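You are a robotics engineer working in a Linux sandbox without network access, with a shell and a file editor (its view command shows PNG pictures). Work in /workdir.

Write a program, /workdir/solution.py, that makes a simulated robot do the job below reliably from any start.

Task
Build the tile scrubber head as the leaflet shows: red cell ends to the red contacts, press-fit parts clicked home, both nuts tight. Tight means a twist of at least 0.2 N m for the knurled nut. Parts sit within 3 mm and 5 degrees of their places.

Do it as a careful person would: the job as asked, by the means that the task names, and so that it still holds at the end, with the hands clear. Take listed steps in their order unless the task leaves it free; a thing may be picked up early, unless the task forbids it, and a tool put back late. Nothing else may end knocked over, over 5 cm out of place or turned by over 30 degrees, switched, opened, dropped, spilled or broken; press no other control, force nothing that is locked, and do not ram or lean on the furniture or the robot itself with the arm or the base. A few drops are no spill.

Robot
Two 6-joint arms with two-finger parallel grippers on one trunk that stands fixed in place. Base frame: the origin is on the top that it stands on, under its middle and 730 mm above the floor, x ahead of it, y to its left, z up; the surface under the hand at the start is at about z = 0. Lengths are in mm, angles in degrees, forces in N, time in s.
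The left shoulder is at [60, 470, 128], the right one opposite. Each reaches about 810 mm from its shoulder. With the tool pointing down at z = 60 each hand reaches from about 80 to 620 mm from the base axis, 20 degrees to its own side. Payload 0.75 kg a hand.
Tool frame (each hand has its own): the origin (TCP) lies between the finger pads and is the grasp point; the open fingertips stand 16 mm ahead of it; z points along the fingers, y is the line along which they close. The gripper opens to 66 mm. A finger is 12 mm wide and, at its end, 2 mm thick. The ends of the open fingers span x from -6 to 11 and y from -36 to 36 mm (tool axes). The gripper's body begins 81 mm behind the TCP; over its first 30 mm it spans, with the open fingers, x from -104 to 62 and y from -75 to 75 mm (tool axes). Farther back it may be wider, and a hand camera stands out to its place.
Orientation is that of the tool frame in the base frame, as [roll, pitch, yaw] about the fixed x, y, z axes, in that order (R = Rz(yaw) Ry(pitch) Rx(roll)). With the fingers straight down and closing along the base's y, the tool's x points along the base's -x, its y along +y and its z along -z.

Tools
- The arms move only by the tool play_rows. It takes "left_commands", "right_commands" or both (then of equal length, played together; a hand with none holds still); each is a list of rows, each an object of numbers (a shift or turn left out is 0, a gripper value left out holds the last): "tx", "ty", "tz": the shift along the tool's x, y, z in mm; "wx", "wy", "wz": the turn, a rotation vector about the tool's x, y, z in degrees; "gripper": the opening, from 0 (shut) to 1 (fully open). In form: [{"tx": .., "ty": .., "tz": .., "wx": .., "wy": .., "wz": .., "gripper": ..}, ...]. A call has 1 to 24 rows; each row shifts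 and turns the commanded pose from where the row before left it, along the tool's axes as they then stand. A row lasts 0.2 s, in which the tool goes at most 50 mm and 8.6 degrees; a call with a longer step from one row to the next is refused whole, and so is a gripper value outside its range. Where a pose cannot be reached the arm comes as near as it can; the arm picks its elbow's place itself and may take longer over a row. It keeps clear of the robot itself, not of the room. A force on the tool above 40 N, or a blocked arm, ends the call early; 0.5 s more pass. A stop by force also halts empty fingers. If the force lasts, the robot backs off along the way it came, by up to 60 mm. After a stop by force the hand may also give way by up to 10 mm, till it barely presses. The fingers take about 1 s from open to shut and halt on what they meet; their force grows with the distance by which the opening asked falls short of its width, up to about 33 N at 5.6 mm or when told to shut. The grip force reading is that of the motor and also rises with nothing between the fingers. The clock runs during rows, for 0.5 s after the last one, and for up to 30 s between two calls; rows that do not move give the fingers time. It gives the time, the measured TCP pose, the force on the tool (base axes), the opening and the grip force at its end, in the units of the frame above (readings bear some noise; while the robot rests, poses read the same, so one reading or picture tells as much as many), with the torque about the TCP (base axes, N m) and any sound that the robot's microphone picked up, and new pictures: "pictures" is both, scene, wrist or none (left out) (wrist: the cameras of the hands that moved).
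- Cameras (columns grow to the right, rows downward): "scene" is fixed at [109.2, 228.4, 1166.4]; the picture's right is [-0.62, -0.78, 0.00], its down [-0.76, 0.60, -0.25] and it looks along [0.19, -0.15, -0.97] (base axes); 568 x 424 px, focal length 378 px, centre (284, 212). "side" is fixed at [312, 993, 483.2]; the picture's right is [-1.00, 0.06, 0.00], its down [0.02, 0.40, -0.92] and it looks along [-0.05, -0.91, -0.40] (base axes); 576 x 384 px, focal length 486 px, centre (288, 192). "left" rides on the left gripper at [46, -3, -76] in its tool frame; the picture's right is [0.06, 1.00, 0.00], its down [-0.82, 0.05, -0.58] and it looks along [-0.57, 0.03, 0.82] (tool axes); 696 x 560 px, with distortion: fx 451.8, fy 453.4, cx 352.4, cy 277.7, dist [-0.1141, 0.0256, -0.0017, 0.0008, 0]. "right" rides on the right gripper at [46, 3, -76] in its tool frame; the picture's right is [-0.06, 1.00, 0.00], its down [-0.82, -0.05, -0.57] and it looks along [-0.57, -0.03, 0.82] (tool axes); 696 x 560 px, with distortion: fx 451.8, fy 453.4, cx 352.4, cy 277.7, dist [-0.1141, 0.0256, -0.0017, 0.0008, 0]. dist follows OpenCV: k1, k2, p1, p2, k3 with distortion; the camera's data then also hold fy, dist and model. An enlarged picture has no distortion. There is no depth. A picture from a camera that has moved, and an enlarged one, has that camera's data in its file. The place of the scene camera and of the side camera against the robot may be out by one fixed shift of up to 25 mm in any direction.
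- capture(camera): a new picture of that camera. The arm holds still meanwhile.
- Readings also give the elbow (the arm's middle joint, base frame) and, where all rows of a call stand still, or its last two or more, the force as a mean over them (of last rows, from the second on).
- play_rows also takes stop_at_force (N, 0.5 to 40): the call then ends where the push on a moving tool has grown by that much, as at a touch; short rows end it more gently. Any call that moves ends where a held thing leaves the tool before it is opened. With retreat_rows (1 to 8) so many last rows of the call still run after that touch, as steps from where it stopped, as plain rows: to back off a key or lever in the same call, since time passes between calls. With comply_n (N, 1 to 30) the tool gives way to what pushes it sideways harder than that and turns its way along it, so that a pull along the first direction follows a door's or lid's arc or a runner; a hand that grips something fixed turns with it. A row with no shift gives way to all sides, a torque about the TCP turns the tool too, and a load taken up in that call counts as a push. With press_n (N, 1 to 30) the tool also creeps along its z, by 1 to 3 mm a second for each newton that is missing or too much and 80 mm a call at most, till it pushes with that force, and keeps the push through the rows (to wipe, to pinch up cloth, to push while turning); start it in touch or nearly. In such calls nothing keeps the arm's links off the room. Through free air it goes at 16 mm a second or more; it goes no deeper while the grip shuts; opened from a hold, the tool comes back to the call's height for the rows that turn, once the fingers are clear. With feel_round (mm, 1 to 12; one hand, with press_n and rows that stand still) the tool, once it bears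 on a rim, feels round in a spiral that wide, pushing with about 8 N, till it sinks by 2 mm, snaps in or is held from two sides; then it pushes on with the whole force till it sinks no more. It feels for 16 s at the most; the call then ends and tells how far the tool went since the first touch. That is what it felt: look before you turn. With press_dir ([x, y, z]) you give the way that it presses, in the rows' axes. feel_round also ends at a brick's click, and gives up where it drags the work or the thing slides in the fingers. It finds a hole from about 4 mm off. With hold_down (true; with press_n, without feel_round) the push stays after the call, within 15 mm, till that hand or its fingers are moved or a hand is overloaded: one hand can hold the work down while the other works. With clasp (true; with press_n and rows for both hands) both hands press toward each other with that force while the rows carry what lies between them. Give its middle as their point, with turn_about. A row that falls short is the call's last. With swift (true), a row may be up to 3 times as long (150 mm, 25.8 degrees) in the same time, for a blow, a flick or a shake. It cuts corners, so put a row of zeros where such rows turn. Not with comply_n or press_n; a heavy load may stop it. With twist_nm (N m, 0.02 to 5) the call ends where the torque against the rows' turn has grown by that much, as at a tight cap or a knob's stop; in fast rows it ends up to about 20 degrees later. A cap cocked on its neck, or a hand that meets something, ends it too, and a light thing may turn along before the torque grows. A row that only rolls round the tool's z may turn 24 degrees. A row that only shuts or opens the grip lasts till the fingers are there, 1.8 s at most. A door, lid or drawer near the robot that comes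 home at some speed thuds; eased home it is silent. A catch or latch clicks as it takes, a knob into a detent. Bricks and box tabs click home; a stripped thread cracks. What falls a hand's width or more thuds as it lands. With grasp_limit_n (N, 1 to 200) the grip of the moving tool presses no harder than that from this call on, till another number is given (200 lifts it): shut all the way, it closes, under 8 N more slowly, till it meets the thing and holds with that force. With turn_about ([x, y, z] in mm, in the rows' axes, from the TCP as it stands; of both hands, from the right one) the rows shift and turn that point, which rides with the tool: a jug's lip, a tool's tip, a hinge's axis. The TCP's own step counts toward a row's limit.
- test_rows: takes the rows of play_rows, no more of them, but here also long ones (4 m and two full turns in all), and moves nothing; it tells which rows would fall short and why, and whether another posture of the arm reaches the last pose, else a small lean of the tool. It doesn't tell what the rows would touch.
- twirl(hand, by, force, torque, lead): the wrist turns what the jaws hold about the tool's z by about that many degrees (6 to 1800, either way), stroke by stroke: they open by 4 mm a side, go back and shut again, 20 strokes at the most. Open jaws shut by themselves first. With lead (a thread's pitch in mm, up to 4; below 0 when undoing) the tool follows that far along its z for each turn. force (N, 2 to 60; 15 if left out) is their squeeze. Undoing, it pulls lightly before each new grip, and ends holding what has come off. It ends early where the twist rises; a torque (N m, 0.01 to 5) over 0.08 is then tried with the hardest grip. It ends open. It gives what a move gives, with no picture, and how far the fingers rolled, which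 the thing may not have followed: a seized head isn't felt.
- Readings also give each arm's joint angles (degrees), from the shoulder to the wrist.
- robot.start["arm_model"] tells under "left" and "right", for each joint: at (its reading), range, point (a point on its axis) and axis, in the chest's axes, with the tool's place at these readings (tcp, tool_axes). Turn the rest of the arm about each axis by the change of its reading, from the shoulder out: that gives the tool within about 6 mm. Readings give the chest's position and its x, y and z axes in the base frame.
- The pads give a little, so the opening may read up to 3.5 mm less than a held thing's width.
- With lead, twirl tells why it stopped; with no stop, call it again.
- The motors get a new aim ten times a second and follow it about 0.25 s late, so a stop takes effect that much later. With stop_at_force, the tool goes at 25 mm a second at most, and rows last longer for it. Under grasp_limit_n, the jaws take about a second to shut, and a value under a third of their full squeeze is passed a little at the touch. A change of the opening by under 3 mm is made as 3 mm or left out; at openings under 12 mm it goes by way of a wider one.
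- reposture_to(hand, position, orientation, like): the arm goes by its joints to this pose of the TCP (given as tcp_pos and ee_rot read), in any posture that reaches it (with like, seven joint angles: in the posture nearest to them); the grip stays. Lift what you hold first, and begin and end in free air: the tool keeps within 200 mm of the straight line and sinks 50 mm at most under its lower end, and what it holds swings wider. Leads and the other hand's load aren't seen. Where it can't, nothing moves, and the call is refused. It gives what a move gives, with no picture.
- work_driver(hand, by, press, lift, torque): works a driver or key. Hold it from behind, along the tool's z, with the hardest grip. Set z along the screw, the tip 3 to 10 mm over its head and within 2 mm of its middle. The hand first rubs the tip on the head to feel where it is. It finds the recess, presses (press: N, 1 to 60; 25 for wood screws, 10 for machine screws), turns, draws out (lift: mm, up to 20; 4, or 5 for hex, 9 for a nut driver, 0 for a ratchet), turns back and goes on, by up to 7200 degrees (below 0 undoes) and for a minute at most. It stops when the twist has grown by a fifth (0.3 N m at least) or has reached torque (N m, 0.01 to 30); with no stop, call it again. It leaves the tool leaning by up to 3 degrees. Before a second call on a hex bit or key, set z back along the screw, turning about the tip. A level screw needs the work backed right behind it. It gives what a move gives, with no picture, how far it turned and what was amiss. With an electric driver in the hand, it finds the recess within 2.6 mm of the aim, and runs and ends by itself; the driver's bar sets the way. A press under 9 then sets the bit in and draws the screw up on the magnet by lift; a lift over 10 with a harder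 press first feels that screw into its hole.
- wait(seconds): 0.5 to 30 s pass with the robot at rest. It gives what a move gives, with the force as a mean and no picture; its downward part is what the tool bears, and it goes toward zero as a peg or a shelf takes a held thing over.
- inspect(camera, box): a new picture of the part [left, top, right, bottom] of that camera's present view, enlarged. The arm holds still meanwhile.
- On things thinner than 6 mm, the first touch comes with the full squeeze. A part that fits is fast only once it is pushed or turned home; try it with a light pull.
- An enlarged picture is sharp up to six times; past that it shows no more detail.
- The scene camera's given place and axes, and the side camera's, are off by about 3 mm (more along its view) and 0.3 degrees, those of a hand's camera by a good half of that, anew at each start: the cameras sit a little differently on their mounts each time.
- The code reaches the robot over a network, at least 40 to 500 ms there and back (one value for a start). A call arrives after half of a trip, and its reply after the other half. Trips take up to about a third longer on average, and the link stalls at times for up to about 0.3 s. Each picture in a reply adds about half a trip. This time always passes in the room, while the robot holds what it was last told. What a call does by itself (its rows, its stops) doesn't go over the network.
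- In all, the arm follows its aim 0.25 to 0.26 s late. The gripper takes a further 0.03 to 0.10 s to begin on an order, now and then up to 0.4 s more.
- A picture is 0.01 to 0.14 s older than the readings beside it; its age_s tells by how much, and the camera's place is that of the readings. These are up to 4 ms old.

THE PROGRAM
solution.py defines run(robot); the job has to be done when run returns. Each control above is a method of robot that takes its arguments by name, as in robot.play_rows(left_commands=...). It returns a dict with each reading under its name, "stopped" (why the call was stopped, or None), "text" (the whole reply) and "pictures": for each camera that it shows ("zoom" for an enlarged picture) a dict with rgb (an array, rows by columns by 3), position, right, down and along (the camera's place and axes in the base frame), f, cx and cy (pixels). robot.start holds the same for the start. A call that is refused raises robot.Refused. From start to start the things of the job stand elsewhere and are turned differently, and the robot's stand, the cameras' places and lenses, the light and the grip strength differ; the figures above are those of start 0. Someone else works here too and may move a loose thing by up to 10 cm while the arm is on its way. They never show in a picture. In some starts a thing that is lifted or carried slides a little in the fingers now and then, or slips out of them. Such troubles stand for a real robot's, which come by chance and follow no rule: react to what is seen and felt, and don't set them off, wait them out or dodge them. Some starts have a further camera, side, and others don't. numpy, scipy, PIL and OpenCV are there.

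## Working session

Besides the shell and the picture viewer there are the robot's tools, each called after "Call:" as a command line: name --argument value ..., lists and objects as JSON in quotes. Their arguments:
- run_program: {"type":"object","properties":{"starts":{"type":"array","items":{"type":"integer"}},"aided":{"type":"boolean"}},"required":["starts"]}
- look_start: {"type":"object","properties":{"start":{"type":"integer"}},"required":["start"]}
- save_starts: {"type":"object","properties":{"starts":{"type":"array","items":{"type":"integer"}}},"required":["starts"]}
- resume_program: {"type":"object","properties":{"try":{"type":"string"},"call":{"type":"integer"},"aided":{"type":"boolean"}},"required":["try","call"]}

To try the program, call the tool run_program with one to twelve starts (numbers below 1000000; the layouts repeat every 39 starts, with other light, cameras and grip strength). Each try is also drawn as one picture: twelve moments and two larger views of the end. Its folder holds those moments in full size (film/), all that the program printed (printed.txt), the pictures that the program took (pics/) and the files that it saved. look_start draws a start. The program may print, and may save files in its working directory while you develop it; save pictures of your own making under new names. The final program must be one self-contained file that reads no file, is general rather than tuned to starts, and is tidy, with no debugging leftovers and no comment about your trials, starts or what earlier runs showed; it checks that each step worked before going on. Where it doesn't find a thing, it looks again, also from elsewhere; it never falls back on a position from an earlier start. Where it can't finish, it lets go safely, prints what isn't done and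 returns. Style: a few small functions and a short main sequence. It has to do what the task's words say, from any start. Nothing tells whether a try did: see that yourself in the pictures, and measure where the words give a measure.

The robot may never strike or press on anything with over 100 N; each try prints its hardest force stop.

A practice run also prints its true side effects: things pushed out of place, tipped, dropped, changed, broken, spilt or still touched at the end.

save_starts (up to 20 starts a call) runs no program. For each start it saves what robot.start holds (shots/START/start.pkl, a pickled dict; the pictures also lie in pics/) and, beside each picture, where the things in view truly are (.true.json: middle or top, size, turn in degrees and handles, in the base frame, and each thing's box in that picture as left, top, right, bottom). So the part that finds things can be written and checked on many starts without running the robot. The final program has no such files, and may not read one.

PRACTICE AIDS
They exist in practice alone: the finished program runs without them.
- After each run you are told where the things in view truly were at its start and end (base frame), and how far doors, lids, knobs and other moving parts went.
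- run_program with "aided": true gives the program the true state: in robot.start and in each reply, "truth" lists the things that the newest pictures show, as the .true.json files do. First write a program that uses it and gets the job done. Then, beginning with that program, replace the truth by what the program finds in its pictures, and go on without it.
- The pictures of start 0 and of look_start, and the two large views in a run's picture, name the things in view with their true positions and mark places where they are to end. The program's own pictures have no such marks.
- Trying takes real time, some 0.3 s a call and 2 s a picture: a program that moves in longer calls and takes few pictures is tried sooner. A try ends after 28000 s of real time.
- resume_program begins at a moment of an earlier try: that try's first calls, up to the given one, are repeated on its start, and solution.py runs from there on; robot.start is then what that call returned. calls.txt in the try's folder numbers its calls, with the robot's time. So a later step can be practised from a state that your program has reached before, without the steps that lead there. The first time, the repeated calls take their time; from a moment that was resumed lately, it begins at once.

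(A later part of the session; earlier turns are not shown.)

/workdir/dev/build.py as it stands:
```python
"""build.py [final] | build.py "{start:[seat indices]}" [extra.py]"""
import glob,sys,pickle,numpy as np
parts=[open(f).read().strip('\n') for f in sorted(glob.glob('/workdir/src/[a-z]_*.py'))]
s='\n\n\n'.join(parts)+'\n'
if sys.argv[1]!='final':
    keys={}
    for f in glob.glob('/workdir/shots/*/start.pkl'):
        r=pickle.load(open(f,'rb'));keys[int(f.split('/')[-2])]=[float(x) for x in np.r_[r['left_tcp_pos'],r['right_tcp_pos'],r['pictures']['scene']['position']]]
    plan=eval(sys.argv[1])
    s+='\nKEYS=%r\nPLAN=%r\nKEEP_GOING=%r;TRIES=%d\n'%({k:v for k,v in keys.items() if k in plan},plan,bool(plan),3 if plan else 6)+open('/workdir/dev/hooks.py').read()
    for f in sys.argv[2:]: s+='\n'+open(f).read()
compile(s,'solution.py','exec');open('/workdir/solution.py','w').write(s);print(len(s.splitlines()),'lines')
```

```bash
cd /workdir; cat src/h_bench.py | head -c 29900; cat dev/x_press.py
```

```text
# ---------------------------------------------------------------- the bench: what is where

def blocks(*boxes):
    shape = Shape()
    for corners in boxes:
        shape.solid(corners)
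    return shape


BOARD = blocks(box((-160, 168.5), (-449, 449), (TABLE, 0)), *(box((k * 74, k * 85), (-103, 103), (0, 10)) for k in (-1, 1)),
               *(box((-58, 58), (k * 121, k * 131), (0, 10)) for k in (-1, 1)),
               *(box((-134, -110), (k * 60 - 34, k * 60 + 34), (0, 4.1)) for k in (-1, 1)))
BOARD.line((-150, 449.5, 0), (160, 449.5, 0)).line((-150, -449.5, 0), (160, -449.5, 0))
LEAFLET = blocks(box((168, 360), (-222, 222), [TABLE]) + box((253, 360), (-222, 222), [133]) + box([360], (-222, 222), [320]))
CLOTH = box((185, 360), (335, 530), (TABLE, 8))
FENCES = blocks(CLOTH, box((285, 360), (-700, 700), (TABLE, 900)), box((-520, 360), (-700, -603), (TABLE, 900)))
SURROUNDS = blocks(CLOTH, box((215, 330), (-700, 700), (TABLE, 0)), box((-400, 330), (-700, -598), (TABLE, 0)),
                   box((-400, 330), (602, 700), (TABLE - 1, TABLE)))
BOARD_POINTS = np.array(box(range(-150, 160, 20), range(-440, 450, 20), [0.0]))
BENCH_POINTS = np.array(box(range(-310, 211, 20), range(-600, 601, 20), [5.0]))
KIN = [[PLATE], [RING], [DISC], [LOCK], [DRIVE], [CELL], [IDLER], [MODULE], [MOTOR], [NUT, FUSE, PINION]]  # alike in colour
OUTLOOKS = np.array([(0, 0, 0), (-100, 520, 0), (80, 500, 0), (90, 260, 0), (-150, 260, 0), (-200, 0, 0), (120, -20, 0), (-150, -260, 0),
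                     (90, -260, 0), (80, -480, 0), (-100, -500, 0)], float)
STILL = np.zeros((6, 6))
SEEN = 0.42  # the share of its edges from which on a part counts as seen


def variance(shift, angle):
    return np.linalg.inv(firmness(shift, angle))


class Part:
    def __init__(self, kind, pose):
        self.kind, self.pose = kind, pose

    @property
    def middle(self):
        return apply(self.pose, self.kind.middle)

    @property
    def in_housing(self):
        return (np.abs(self.middle[:2]) < (73, 120)).all()


def pieces(parts):
    return [(part.kind.rough, part.pose) for part in parts]


def realigned(view, pose, shift):
    """The pose, swung about the camera till it has moved by that many pixels."""
    eye, swing = view.pose[:3, 3], turn(np.degrees(view.pose[:3, :3] @ [-shift[1], shift[0], 0] / view.focal[0]))
    return frame(eye + swing @ (pose[:3, 3] - eye), swing @ pose[:3, :3])


def enlarged(robot, scene, points, fineness=1.4):
    """One picture of the part of the scene around these points, pieced together from enlargements."""
    zoom = min(6.0, fineness / scene.scale_at(points.mean(axis=0)))
    pixels = np.clip(scene.pixels(points), 0, scene.size - 1)
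    low, high, tile = np.floor(pixels.min(axis=0)), pixels.max(axis=0) + 1, np.floor(scene.size / zoom)
    canvas = np.zeros((*np.ceil((high - low) * zoom).astype(int)[::-1], 3), np.uint8)
    centre = (scene.centre + 0.5 - low) * zoom
    for cell in np.unique((pixels - low) // (tile - 2), axis=0):
        corner = np.minimum(low + cell * (tile - 2), scene.size - tile)
        piece = robot.inspect(camera="scene", box=[*map(int, corner), *map(int, corner + tile)])["pictures"]["zoom"]
        k = zoom * scene.focal[0] / piece["f"]
        shift = centre - k * np.array([piece["cx"], piece["cy"]]) + 0.5 * (k - 1)
        cv2.warpAffine(piece["rgb"], np.c_[k * np.eye(2), shift], canvas.shape[1::-1], canvas, borderMode=cv2.BORDER_TRANSPARENT)
    return dict(rgb=canvas, f=zoom * scene.focal[0], cx=centre[0], cy=centre[1])


def rough_housing(scene):
    """The housing's place in the base frame: where its teal rim covers the least red."""
    places = np.array(box(range(220, 580, 5), range(-300, 300, 5), [-TABLE]))
    rim = np.array(box((-71, 71), range(-110, 111, 20), [RIM]) + box(range(-60, 61, 20), (-118, 118), [RIM]))
    return frame(places[sum(scene.tones_at(places + point)[:, 1] for point in rim).argmin()])


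def leaflet_place(view):
    """Where the leaflet stands behind the board: the lightest stretch of its width."""
    places = np.arange(-450, 451, 5)
    lightness = view.tones_at(np.array([[(x, y, 0) for x in range(174, 200)] for y in places]))[..., 0].max(axis=1)
    return frame((0, places[42 + np.convolve(lightness, np.ones(85), "valid").argmax()], 0))


def red_ends(view):
    """For each cell holder, the side (along y) of its red contact."""
    contacts = np.array([[[(x + dx, y + end * 35.2, DECK + 16.6) for dx in range(-5, 6)] for end in (-1, 1)] for x, y in CRADLES])
    return 2 * view.tones_at(contacts)[..., 1].mean(axis=2).argmax(axis=1) - 1


def identify(view, kinds, wanted, floor, around, ignored, phantoms):
    """Those of the wanted parts (kinds alike in colour) that a view shows; a look that proved false before counts for less."""
    spots, on_table = [], lambda point: -310 < point[0] < 210 and abs(point[1]) < 600
    for kind in filter(wanted.count, kinds):
        for fit in locate(view, kind, floor, on_table, around, ignored, len(wanted) + 3):
            middle = apply(fit.pose, kind.middle)
            fit.merit -= 0.3 * (fit.score < SEEN) + 0.4 * sum(part.kind is kind and norm(part.middle - middle) < 25 for part in phantoms)
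            spot = next((spot for place, spot in spots if norm(place[:2] - middle[:2]) < 1.2 * min(kind.radius, 45)), None)
            if spot is None:
                spots.append((middle, {kind: fit}))
            else:
                spot.setdefault(kind, fit)
    merits = np.array([[spot[kind].merit if kind in spot else 0 for _, spot in spots] for kind in wanted])
    pairs = zip(*linear_sum_assignment(np.maximum(merits, 0.7), maximize=True))
    return [Part(wanted[row], spots[column][1][wanted[row]].pose) for row, column in pairs if merits[row, column] > 0.7]


def heading_to(arm, point):
    """The turn about the vertical that points from the arm's shoulder to a point."""
    return rz(math.degrees(math.atan2(*(point + arm.origin - shoulder(arm.hand))[1::-1])))


class Bench:
    """The arms, the housing with what is fitted to it, and the loose parts."""

    def __init__(self, robot):
        self.seats, self.loose, self.phantoms, self.sounds, self.tones = [], [], [], [], {}
        self.robot, self.arms = robot, [Arm(robot, hand, self.sounds) for hand in SIDE]
        self.busy = self.origin = self.leaflet = self.scene = self.scene_pose = self.first_tones = None
        self.last_setback = np.zeros(3)

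    @property
    def fitted(self):
        return [seat.part for seat in self.seats if seat.part]

    def assembly(self, without=None):
        return Group([(HOUSING, np.eye(4)), *((part.kind.core, part.pose) for part in self.fitted if part is not without)])

    def floor(self, parts=None):
        """What a loose part can lie on, or all that is fixed together with these parts."""
        parts = [part for part in self.loose if part.kind is PLATE] if parts is None else parts
        return Terrain([(BOARD, np.eye(4)), *self.assembly().pieces, *pieces(parts)])

    def grounds(self, without=None):
        """For each arm, all that it has to clear."""
        common = Terrain([(FENCES, np.eye(4)), self.leaflet], self.floor([part for part in self.loose if part is not without]))
        grounds = {}
        for arm in self.arms:
            at = shoulder(arm.hand)[:2]
            robot = Shape().turned([(42, 0, 0), (42, 900, 0)]).turned([(100, 0, 0), (100, 22, 0), (70, 22, 0), (70, 175, 0)], at)
            robot.solid(box((-200, 100), (arm.side * 110, arm.side * 700), (0, 600)))
            grounds[arm] = Ground(Terrain([(robot, frame(-self.origin))], common))
        return grounds

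    def use(self, arm):
        """Parks the other arm, or both. A stop upsets the aims of both arms, so after one both start afresh from there."""
        astray = any(each.astray for each in self.arms)
        if self.busy and (astray or self.busy is not arm):
            self.busy.travel(self.grounds()[self.busy].roomy, PARK, look=False)
        for each in self.arms * astray:
            each.reposture(PARK)
        self.busy = arm

    # -- the scene camera

    def scene_view(self, points):
        return View(enlarged(self.robot, self.scene, points), self.scene_pose, board=self.tones.get("scene"))

    def find_housing(self):
        """Sets the world's origin at the housing and lists its seats; gives a view of the whole bench."""
        picture = self.robot.capture(camera="scene")["pictures"]["scene"]
        self.scene_pose = inv(rough_housing(View(picture))) @ camera_pose(picture)
        self.scene = View(picture, self.scene_pose)
        view = self.scene_view(BENCH_POINTS)
        starts = [frame(view.on_plane(view.pixels(np.zeros(3)) + shift, 0)[0]) for _, shift in best_shifts(view, HOUSING, np.eye(4), 60, 3, 3)]
        stiffness = firmness(25, (0.3, 0.3, 3))
        fit = max((refine(view, HOUSING, start, start, stiffness, (6, 4, 3, 2, 2, 2)) for start in starts), key=lambda fit: fit.score)
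        if fit.score < 0.35:
            raise Setback("the housing is not to be seen")
        both = Group([(HOUSING, np.eye(4)), (BOARD, np.eye(4))])
        self.scene_pose = view.pose = inv(refine(view, both, fit.pose, fit.pose, stiffness, (12, 8, 6, 4, 3, 2, 2)).pose) @ view.pose
        self.origin = np.r_[(camera_pose(picture) @ inv(view.pose))[:2, 3], -TABLE]
        for arm in self.arms:
            arm.origin = self.origin
        self.first_tones, view.board = view.coarse(), self.tones.setdefault("scene", view.commonest_tone(BOARD_POINTS))
        self.leaflet, self.seats = (LEAFLET, leaflet_place(view)), leaflet_steps(red_ends(view))
        return view

    def survey(self):
        """Parks the arms and finds anew all loose parts, but for those known to lie in the housing."""
        self.use(None)
        view, place = self.scene_view(BENCH_POINTS) if self.seats else self.find_housing(), np.eye(4)
        fit = refine(view, self.assembly(), place, place, firmness((2.5, 2.5, 0.1), (0.02, 0.02, 0.5)), (8, 6, 4, 3, 2, 2))
        if fit.score > 0.35:
            self.scene_pose = view.pose = inv(fit.pose) @ view.pose
        stand = Shape().turned([(125, 0, 0), (125, 70, 0)])
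        stands = [(stand, frame(shoulder(hand) * (1, 1, 0) - self.origin)) for hand in SIDE]
        changed = cv2.resize(cv2.dilate(np.uint8(norm(view.coarse() - self.first_tones) > 0.25), np.ones((3, 3))), view.size) > 0
        self.loose = [part for part in self.loose if part.in_housing]
        self.spot_parts(view, KIN, 10 * UP, view.covered([*stands, (SURROUNDS, place), self.leaflet]) | view.covered([(HOUSING, place)]) & ~changed)

    def watch(self, arm):
        """Learns where the arm truly is from its load in the scene camera's picture, which tells little of heights."""
        kind, pose = arm.load.kind, arm.tool() @ arm.hold
        view = self.scene_view(apply(pose, 1.15 * kind.corners))
        view.screens = [(Shape().turned([(50, -400, 0), (50, 0, 0)]), arm.tool(), 0)]
        stiffness = np.linalg.inv(arm.doubt(pose) + variance(0.3, 0.2)) + firmness((99, 99, 0.05), (0.05, 0.05, 99))
        starts = [pose, *(realigned(view, pose, shift) for _, shift in best_shifts(view, kind.shape, pose, 12, 2, 2))]
        fit = max((refine(view, kind.shape, start, pose, stiffness, (5, 3, 2, 2)) for start in starts), key=lambda fit: fit.evidence)
        if fit.score < 0.25:
            raise Setback("the scene camera does not show the part in the hand")
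        arm.learn(Fit(pose, information=fit.information), fit.pose, STILL)

    def missing(self, kinds):
        have = collections.Counter(part.kind for part in self.loose + self.fitted)
        return list((collections.Counter(seat.kind for seat in self.seats if seat.kind in kinds) - have).elements())

    def spot_parts(self, view, groups, around, ignored):
        """Adds those missing parts of these groups that the view shows outside the ignored pixels."""
        for kinds in filter(self.missing, groups):
            floor, tray = self.floor(), PLATE.rough if "grey" in kinds[0].colours else BUSHES
            taken = view.covered((tray if part.kind is PLATE else part.kind.rough, part.pose) for part in self.loose + self.fitted)
            for part in identify(view, kinds, self.missing(kinds), floor, around, ignored | taken, self.phantoms):
                flat = resting(part.kind, part.pose, floor)
                if flat is None:
                    part.pose = grounded(view, part.kind, part.pose[None], floor)[0]
                else:
                    flat, level = posed(part.kind, part.middle, flat[None, :3, :3]), apply(flat, part.kind.corners)[:, 2].min()
                    part.pose = grounded(view, part.kind, flat, level=level)[0]
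                self.loose.append(part)

    # -- the hands' cameras

    def hand_view(self, arm):
        view = View(arm.picture(), arm.tool() @ arm.mount, arm.fingers(), self.tones.get(arm.hand))
        if arm.load:
            view.screens.append((arm.load.kind.rough, arm.tool() @ arm.hold, 2.5))
        return view

    def register(self, arm, view, without=None):
        """Learns where the arm truly is from the assembly in its picture; False if that is not to be seen."""
        assembly, place = self.assembly(without), np.eye(4)
        stiffness, unsure = np.linalg.inv(arm.doubt(place)), np.trace(arm.doubt(place)[:2, :2]) > 16
        fit = refine(view, assembly, place, place, stiffness, (10, 6, 4, 3, 2))
        for reach, yaws in [(24, [0]), (72, [0])] + [(140, range(-12, 13, 3))] * (arm.hand not in self.tones):
            if fit.score < 0.55 or unsure and reach == 24:
                places = [(score, realigned(view, turned, shift)) for turned in (frame(rotation=rz(yaw)) for yaw in yaws)
                          for score, shift in best_shifts(view, assembly, turned, reach, 4, 3)]
                starts = [pose for _, pose in sorted(places, key=lambda place: -place[0])[:2 + len(yaws)]]
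                fits = [refine(view, assembly, start, place, stiffness, (16, 12, 8, 8, 5, 3, 2)) for start in starts]
                fit = max([fit, *fits], key=lambda fit: fit.evidence - 3 * gap(place, fit.pose) @ stiffness @ gap(place, fit.pose))
        if fit.score < 0.4 or fit.evidence < 15:
            return False
        before = arm.tool()
        arm.learn(fit, place, STILL)
        view.move(arm.tool() @ inv(before))
        return True

    def calibrate(self, arm):
        """Shows the housing to a hand's camera from several sides."""
        self.use(arm)
        ground, seen = self.grounds()[arm], 0
        for x, y, tilt, lean, spin in ((-50, 70, 15, 0, 0), (-10, 60, 15, 20, 70), (-50, 40, 15, -20, -70), (-70, 90, 10, 0, 20)):
            point = np.array([x, -arm.side * y, 170])
            arm.travel(ground.roomy, arm.solve(frame(point, heading_to(arm, point) @ rx(lean) @ ry(180 - tilt) @ rz(spin))), OPEN)
            view = self.hand_view(arm)
            if self.register(arm, view):
                self.tones.setdefault(arm.hand, view.commonest_tone(BOARD_POINTS))
                seen += 1
            if seen == 3:
                return
        if not seen:
            raise Setback(f"the {arm.hand} hand does not see the housing")

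    def overlook(self, point, distance):
        """Points a hand's camera at a place from that far above, or as near to it as a hand can get; gives the arm."""
        options = []
        for (arm, ground), share in itertools.product(self.grounds().items(), (1, 0.8, 0.5)):
            cameras = [frame(share * point, heading_to(arm, share * point) @ ry(180 - tilt) @ rz(90)) for tilt in range(-10, 50, 5)]
            tools = np.array(cameras) @ frame(-distance * UP) @ inv(arm.mount)
            costs = posture_costs(arm, tools) + 5 * tools[:, 2, :3] @ arm.mount[:3, 2] + 99 * (arm.margin(ground.roomy, tools, OPEN) < 20)
            options.append((costs.min() + (arm is not self.busy) + 60 * (1 - share), arm, ground, tools[costs.argmin()]))
        cost, arm, ground, tool = min(options, key=lambda option: option[0])
        if cost > 70:
            raise Setback("no hand can look at the place")
        self.use(arm)
        arm.travel(ground.roomy, arm.solve(tool), OPEN)
        return arm

    def find(self, kind):
        """Sees to it that the loose parts of this kind are known, if need be by looking all over the bench."""
        kinds = next(kinds for kinds in KIN if kind in kinds)
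        if self.busy and (kind is PLATE or self.missing([kind])):
            self.survey()
        for point in [self.last_setback, *OUTLOOKS]:
            if self.missing([kind]):
                view = self.hand_view(self.overlook(point, 280))
                self.loose = [part for part in self.loose if not (part.kind in kinds and view.shows(part.middle[None], 110)[0])]
                self.spot_parts(view, [kinds], apply(view.pose, 280 * UP), False)
        if not any(part.kind is kind for part in self.loose):
            raise Setback("the part is nowhere to be seen")

    def sight(self, arm, part, thorough):
        """Measures a loose part anew with a hand's camera; False if it is not there."""
        kind, view = part.kind, self.hand_view(arm)
        others = [other for other in self.loose if other is not part]
        floor, like = self.floor([other for other in others if other.kind is PLATE]), view.likeness(kind.colours)
        if part.in_housing:
            self.register(arm, view)
            view.screens.append((self.assembly(), np.eye(4), -0.3))
        fits = [track(view, kind, like, part.pose[None], 12 if thorough else 6, firmness(3, 3))]
        seen = lambda fit: fit.score > SEEN - 0.09 * (fit.merit > 1.05) and fit.merit > 0.75 * thorough
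        best = lambda: max(fits, key=lambda fit: fit.merit + seen(fit))
        if thorough:
            fits.append(recognise(view, kind, like, part.middle, floor))
        if thorough and best().score < 0.55:
            fits.append(recognise(view, kind, like, part.middle, floor, track))
        if thorough and (best().merit < 1 or not seen(best())):
            kindred = [other for other in others + self.fitted if any(kind in kinds and other.kind in kinds for kinds in KIN)]
            fits += locate(view, kind, floor, lambda point: norm(point - part.middle) < 130, part.middle, view.covered(pieces(kindred)))
        if not seen(best()):
            return False
        part.pose = best().pose
        flat = None if part.in_housing else resting(kind, part.pose, floor)
        if flat is not None:
            spread = variance((10, 10, 0.4), (0.3, 0.3, 10))
            part.pose = arm.learn(refine(view, kind.shape, part.pose, flat, np.linalg.inv(arm.doubt(flat) + spread), (3, 2)), flat, spread)
        return True
_press=Arm.press
def press(a):
    _press(a)
    for n in (30,30):
        if not a.clicked:
            try:
                a.dip(1,20,look=False);a.send([{"tz":0.0}]*15,False,press_n=n,press_dir=(a.tool()[:3,:3].T@-UP).tolist());a.aim,a.astray=a.joints,True
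            except Setback as e: pass
            say('  TRIAL press_n',a.clicked,a.reply[a.hand+'_contact_force'],a.reply['text'][-200:].replace('\n',' '))
Arm.press=press
```

```bash
cd /workdir; python3 dev/build.py "{}" dev/x_press.py; wc solution.py; python3 -c "import ast;ast.parse(open('solution.py').read())"; cat dev/hooks.py | cut -c1-220 | head -80; df -h . | tail -1
```

```text
2221 lines
  2221  14450 120624 solution.py

# ======== development hooks
import pickle,time,traceback
np.set_printoptions(precision=1,suppress=True,linewidth=200)
WALL=[];CALLS=[];EVENTS=[];LINES=[];NOW=[0.0];BENCH=[None];SCENES=[]
def say(*a): LINES.append('%4d %6.1f '%(len(CALLS),NOW[0])+' '.join(str(x) for x in a))
class Rec:
    def __init__(s,r): s.r=r;s.start=r.start;s.Refused=r.Refused
    def __getattr__(s,name):
        def call(**k):
            try: r=getattr(s.r,name)(**k)
            except s.Refused as e: say('REFUSED',name,str(e)[:300]);raise
            NOW[0]=r.get('time',NOW[0]);WALL.append(time.time())
            rec={a:b for a,b in r.items() if a!='pictures'};rec['pictures']={c:{a:b for a,b in p.items() if a!='rgb'} for c,p in (r.get('pictures') or {}).items()}
            CALLS.append((name,k,rec))
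            if r.get('stopped'): say('STOPPED',r['stopped'][:90])
            if 'out of reach' in r['text']: say('REACH')
            if r.get('heard'): say('HEARD',r['heard'])
            return r
        return call
def wrap(owner,name,after=None,before=None):
    f=owner[name] if isinstance(owner,dict) else getattr(owner,name)
    def g(*a,**k):
        c=before(*a,**k) if before else None
        try: r=f(*a,**k)
        except Exception as e:
            if not getattr(e,'said',0):
                say('SETBACK in',name,str(e)[:90]);e.said=1
                if not isinstance(e,Setback): say('ERROR',traceback.format_exc()[-900:])
            raise
        if after: after(r,c,*a,**k)
        return r
    if isinstance(owner,dict): owner[name]=g
    else: setattr(owner,name,g)
G=globals();LASTFIT=[None];LASTVIEW=[None]
def ev(tag,arm,view,items,**k):
    EVENTS.append(dict(tag=tag,call=view.call,hand=arm.hand,pose=view.pose.copy(),tool=arm.tool(),width=arm.width,board=view.board,items=[(n,p.copy()) for n,p in items],
      fitted=[(p.kind.name,p.pose.copy()) for p in BENCH[0].fitted],errors=arm.errors.copy(),spread=arm.spread.copy(),joints=arm.joints,origin=arm.origin,**k))
def _hv(v,c,b,a): v.call=len(CALLS);LASTVIEW[0]=v
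wrap(Bench,'hand_view',_hv)
def _sv(v,c,b,points):
    cv2.imwrite('scene_%d.png'%len(CALLS),v.rgb[:,:,::-1]);SCENES.append(dict(call=len(CALLS),f=v.focal[0],cx=v.centre[0]+.5,cy=v.centre[1]+.5,pose=v.pose.copy(),board=v.board))
wrap(Bench,'scene_view',_sv)
wrap(Arm,'learn',lambda r,c,a,fit,*x:LASTFIT.__setitem__(0,fit))
def _reg(r,c,b,a,v,w=None): say('  register',r,'s%.2f e%.0f'%(LASTFIT[0].score,LASTFIT[0].evidence) if r else '',gap(c,a.tool()));ev('register',a,v,[],ok=r,prior=c,load=a.load and (a.load.kind.name,a.tool()@a.hold))
wrap(Bench,'register',_reg,lambda b,a,v,w=None:a.tool())
FITS=[];REFS=[]
for n in ('track','recognise'): wrap(G,n,lambda r,c,*a,**k:FITS.append(r))
wrap(G,'polish',lambda r,c,*a,**k:REFS.append(r))
REF=[];wrap(G,'refine',lambda r,c,*a,**k:(REF.append(r),REF.__delitem__(slice(0,-4))))
def _watch(r,c,b,a):
    f=max(REF[-3:],key=lambda f:f.evidence);say('  watch s%.2f e%.0f'%(f.score,f.evidence),gap(c,a.tool()@a.hold));SCENES[-1].update(prior=c,fit=f.pose,tool=a.tool())
wrap(Bench,'watch',_watch,lambda b,a:a.tool()@a.hold)
def _sight(r,c,b,a,p,thorough):
    f=max(FITS,key=lambda f:f.merit+(f.score>SEEN));say('  sight',p.kind.name,r,'T' if thorough else '','m%.2f s%.2f'%(f.merit,f.score),'tilt %.0f'%tilt_of(p.pose),p.middle,'moved',p.middle-apply(c[0],p.kind.middle),'tur
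    ev('sight',a,LASTVIEW[0],[(p.kind.name,p.pose)],ok=r,prior=c[0],thorough=thorough,loose=[(q.kind.name,q.pose.copy()) for q in b.loose if q is not p])
wrap(Bench,'sight',_sight,lambda b,a,p,thorough:(p.pose.copy(),a.tool(),FITS.clear()))
def _hold(f,c,a,v,*x):
    P=a.tool()@a.hold;say('  hold s%.2f e%.0f'%(f.score,f.evidence),'slid',gap(c,a.hold),'at',P[:3,3],'ax',P[:2,2]*57.3,'F',np.array(a.reply.get(a.hand+'_contact_force')),'w%.1f'%a.width)
    ev('hold',a,v,[(a.load.kind.name,P)],prior=a.tool()@c,score=f.score)
wrap(G,'check_hold',_hold,lambda a,*x:a.hold.copy())
wrap(G,'check_way_round',lambda r,c,a,v:len(a.load.kind.rests)>1 and say('  flipped e%.0f'%REFS[-1].evidence,'FLIP' if c[:3,2]@a.hold[:3,2]<0 else ''),lambda a,v:a.hold.copy())
wrap(G,'approach',lambda r,c,b,p,route:say(' grip',r[0].hand,'w%.0f tooltilt %.0f'%(r[2],180-tilt_of(r[1])),'q',r[0].solve(r[1]).round()))
wrap(Route,'place',lambda r,c,route,a:say(' place','SEAT' if r[1] else 'STAGE tilt %.0f'%tilt_of(r[0]),'tooltilt %.0f'%(180-tilt_of(r[0]@inv(a.hold))),'q',a.solve(r[0]@inv(a.hold)).round()))
wrap(Arm,'stroke',lambda r,c,a,goal,point=(0,0,TIP),*x,**k:say('  stroke from',c,'to',apply(a.tool()-goal,point),gap(goal,a.tool())[3:]),lambda a,goal,point=(0,0,TIP),*x,**k:apply(a.tool()-goal,point))
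wrap(Arm,'dip',lambda r,c,a,depth,push,*x,**k:say('  dip %.1f push %d'%(depth,push),'went',a.tool()[:3,3]-c,'F',np.array(a.reply.get(a.hand+'_contact_force'))),lambda a,*x,**k:a.tool()[:3,3])
wrap(Arm,'let_go',lambda r,c,a,o,rise:say('  let go',o and round(o),'w%.1f'%a.width))
wrap(Arm,'roll',lambda r,c,a,angle,*x,**k:say('  roll %.0f'%angle,'J6 %.1f'%a.joints[5],'tip',apply(a.tool(),(0,0,TIP)),'w%.1f'%a.width,'M %.2f'%a.twist,'F',a.reply.get(a.hand+'_contact_force'),a.reply.get(a.hand+'_finge
wrap(G,'wiggle',lambda r,c,*x:say('  wiggle'))
wrap(G,'line_up',lambda r,c,*x:say(' lined up h %.1f'%r))
wrap(G,'measure',lambda r,c,*x:say('  off',r))
wrap(Arm,'set_fingers',lambda r,c,a,o:say('  fingers %.0f -> %.1f'%(o,a.width),'tip',apply(a.tool(),(PAD,0,TIP))))
def _seen(p,c,b,a,seat,*x):
    f=max(REFS,key=lambda f:f.evidence);say('  SEEN' if p else '  UNSEEN','s%.2f e%.0f'%(f.score,f.evidence),gap(seat.pose,matched(seat.kind,f.pose,seat.pose)));ev('seated',a,LASTVIEW[0],[(seat.kind.name,f.pose)],seat=se
wrap(G,'seen_at',_seen,lambda *a:REFS.clear())
wrap(G,'fit_part',None,lambda b,seat:say('PART',b.seats.index(seat),seat.kind.name,'cpu %.0f'%time.process_time()))
def _survey(r,c,b):
    say('survey origin',b.origin,'missing',[k.name for g in KIN for k in b.missing(g)],'inside',[p.kind.name for p in b.loose if p.in_housing],'scene moved',c is not None and gap(np.eye(4),c@inv(b.scene_pose)))
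    SCENES[-1].update(pose=b.scene_pose,loose=[(p.kind.name,p.pose.copy()) for p in b.loose],fitted=[(p.kind.name,p.pose.copy()) for p in b.fitted])
wrap(Bench,'survey',_survey,lambda b:b.scene_pose)
/dev/vda        252G  6.1G   76G   8% /
```

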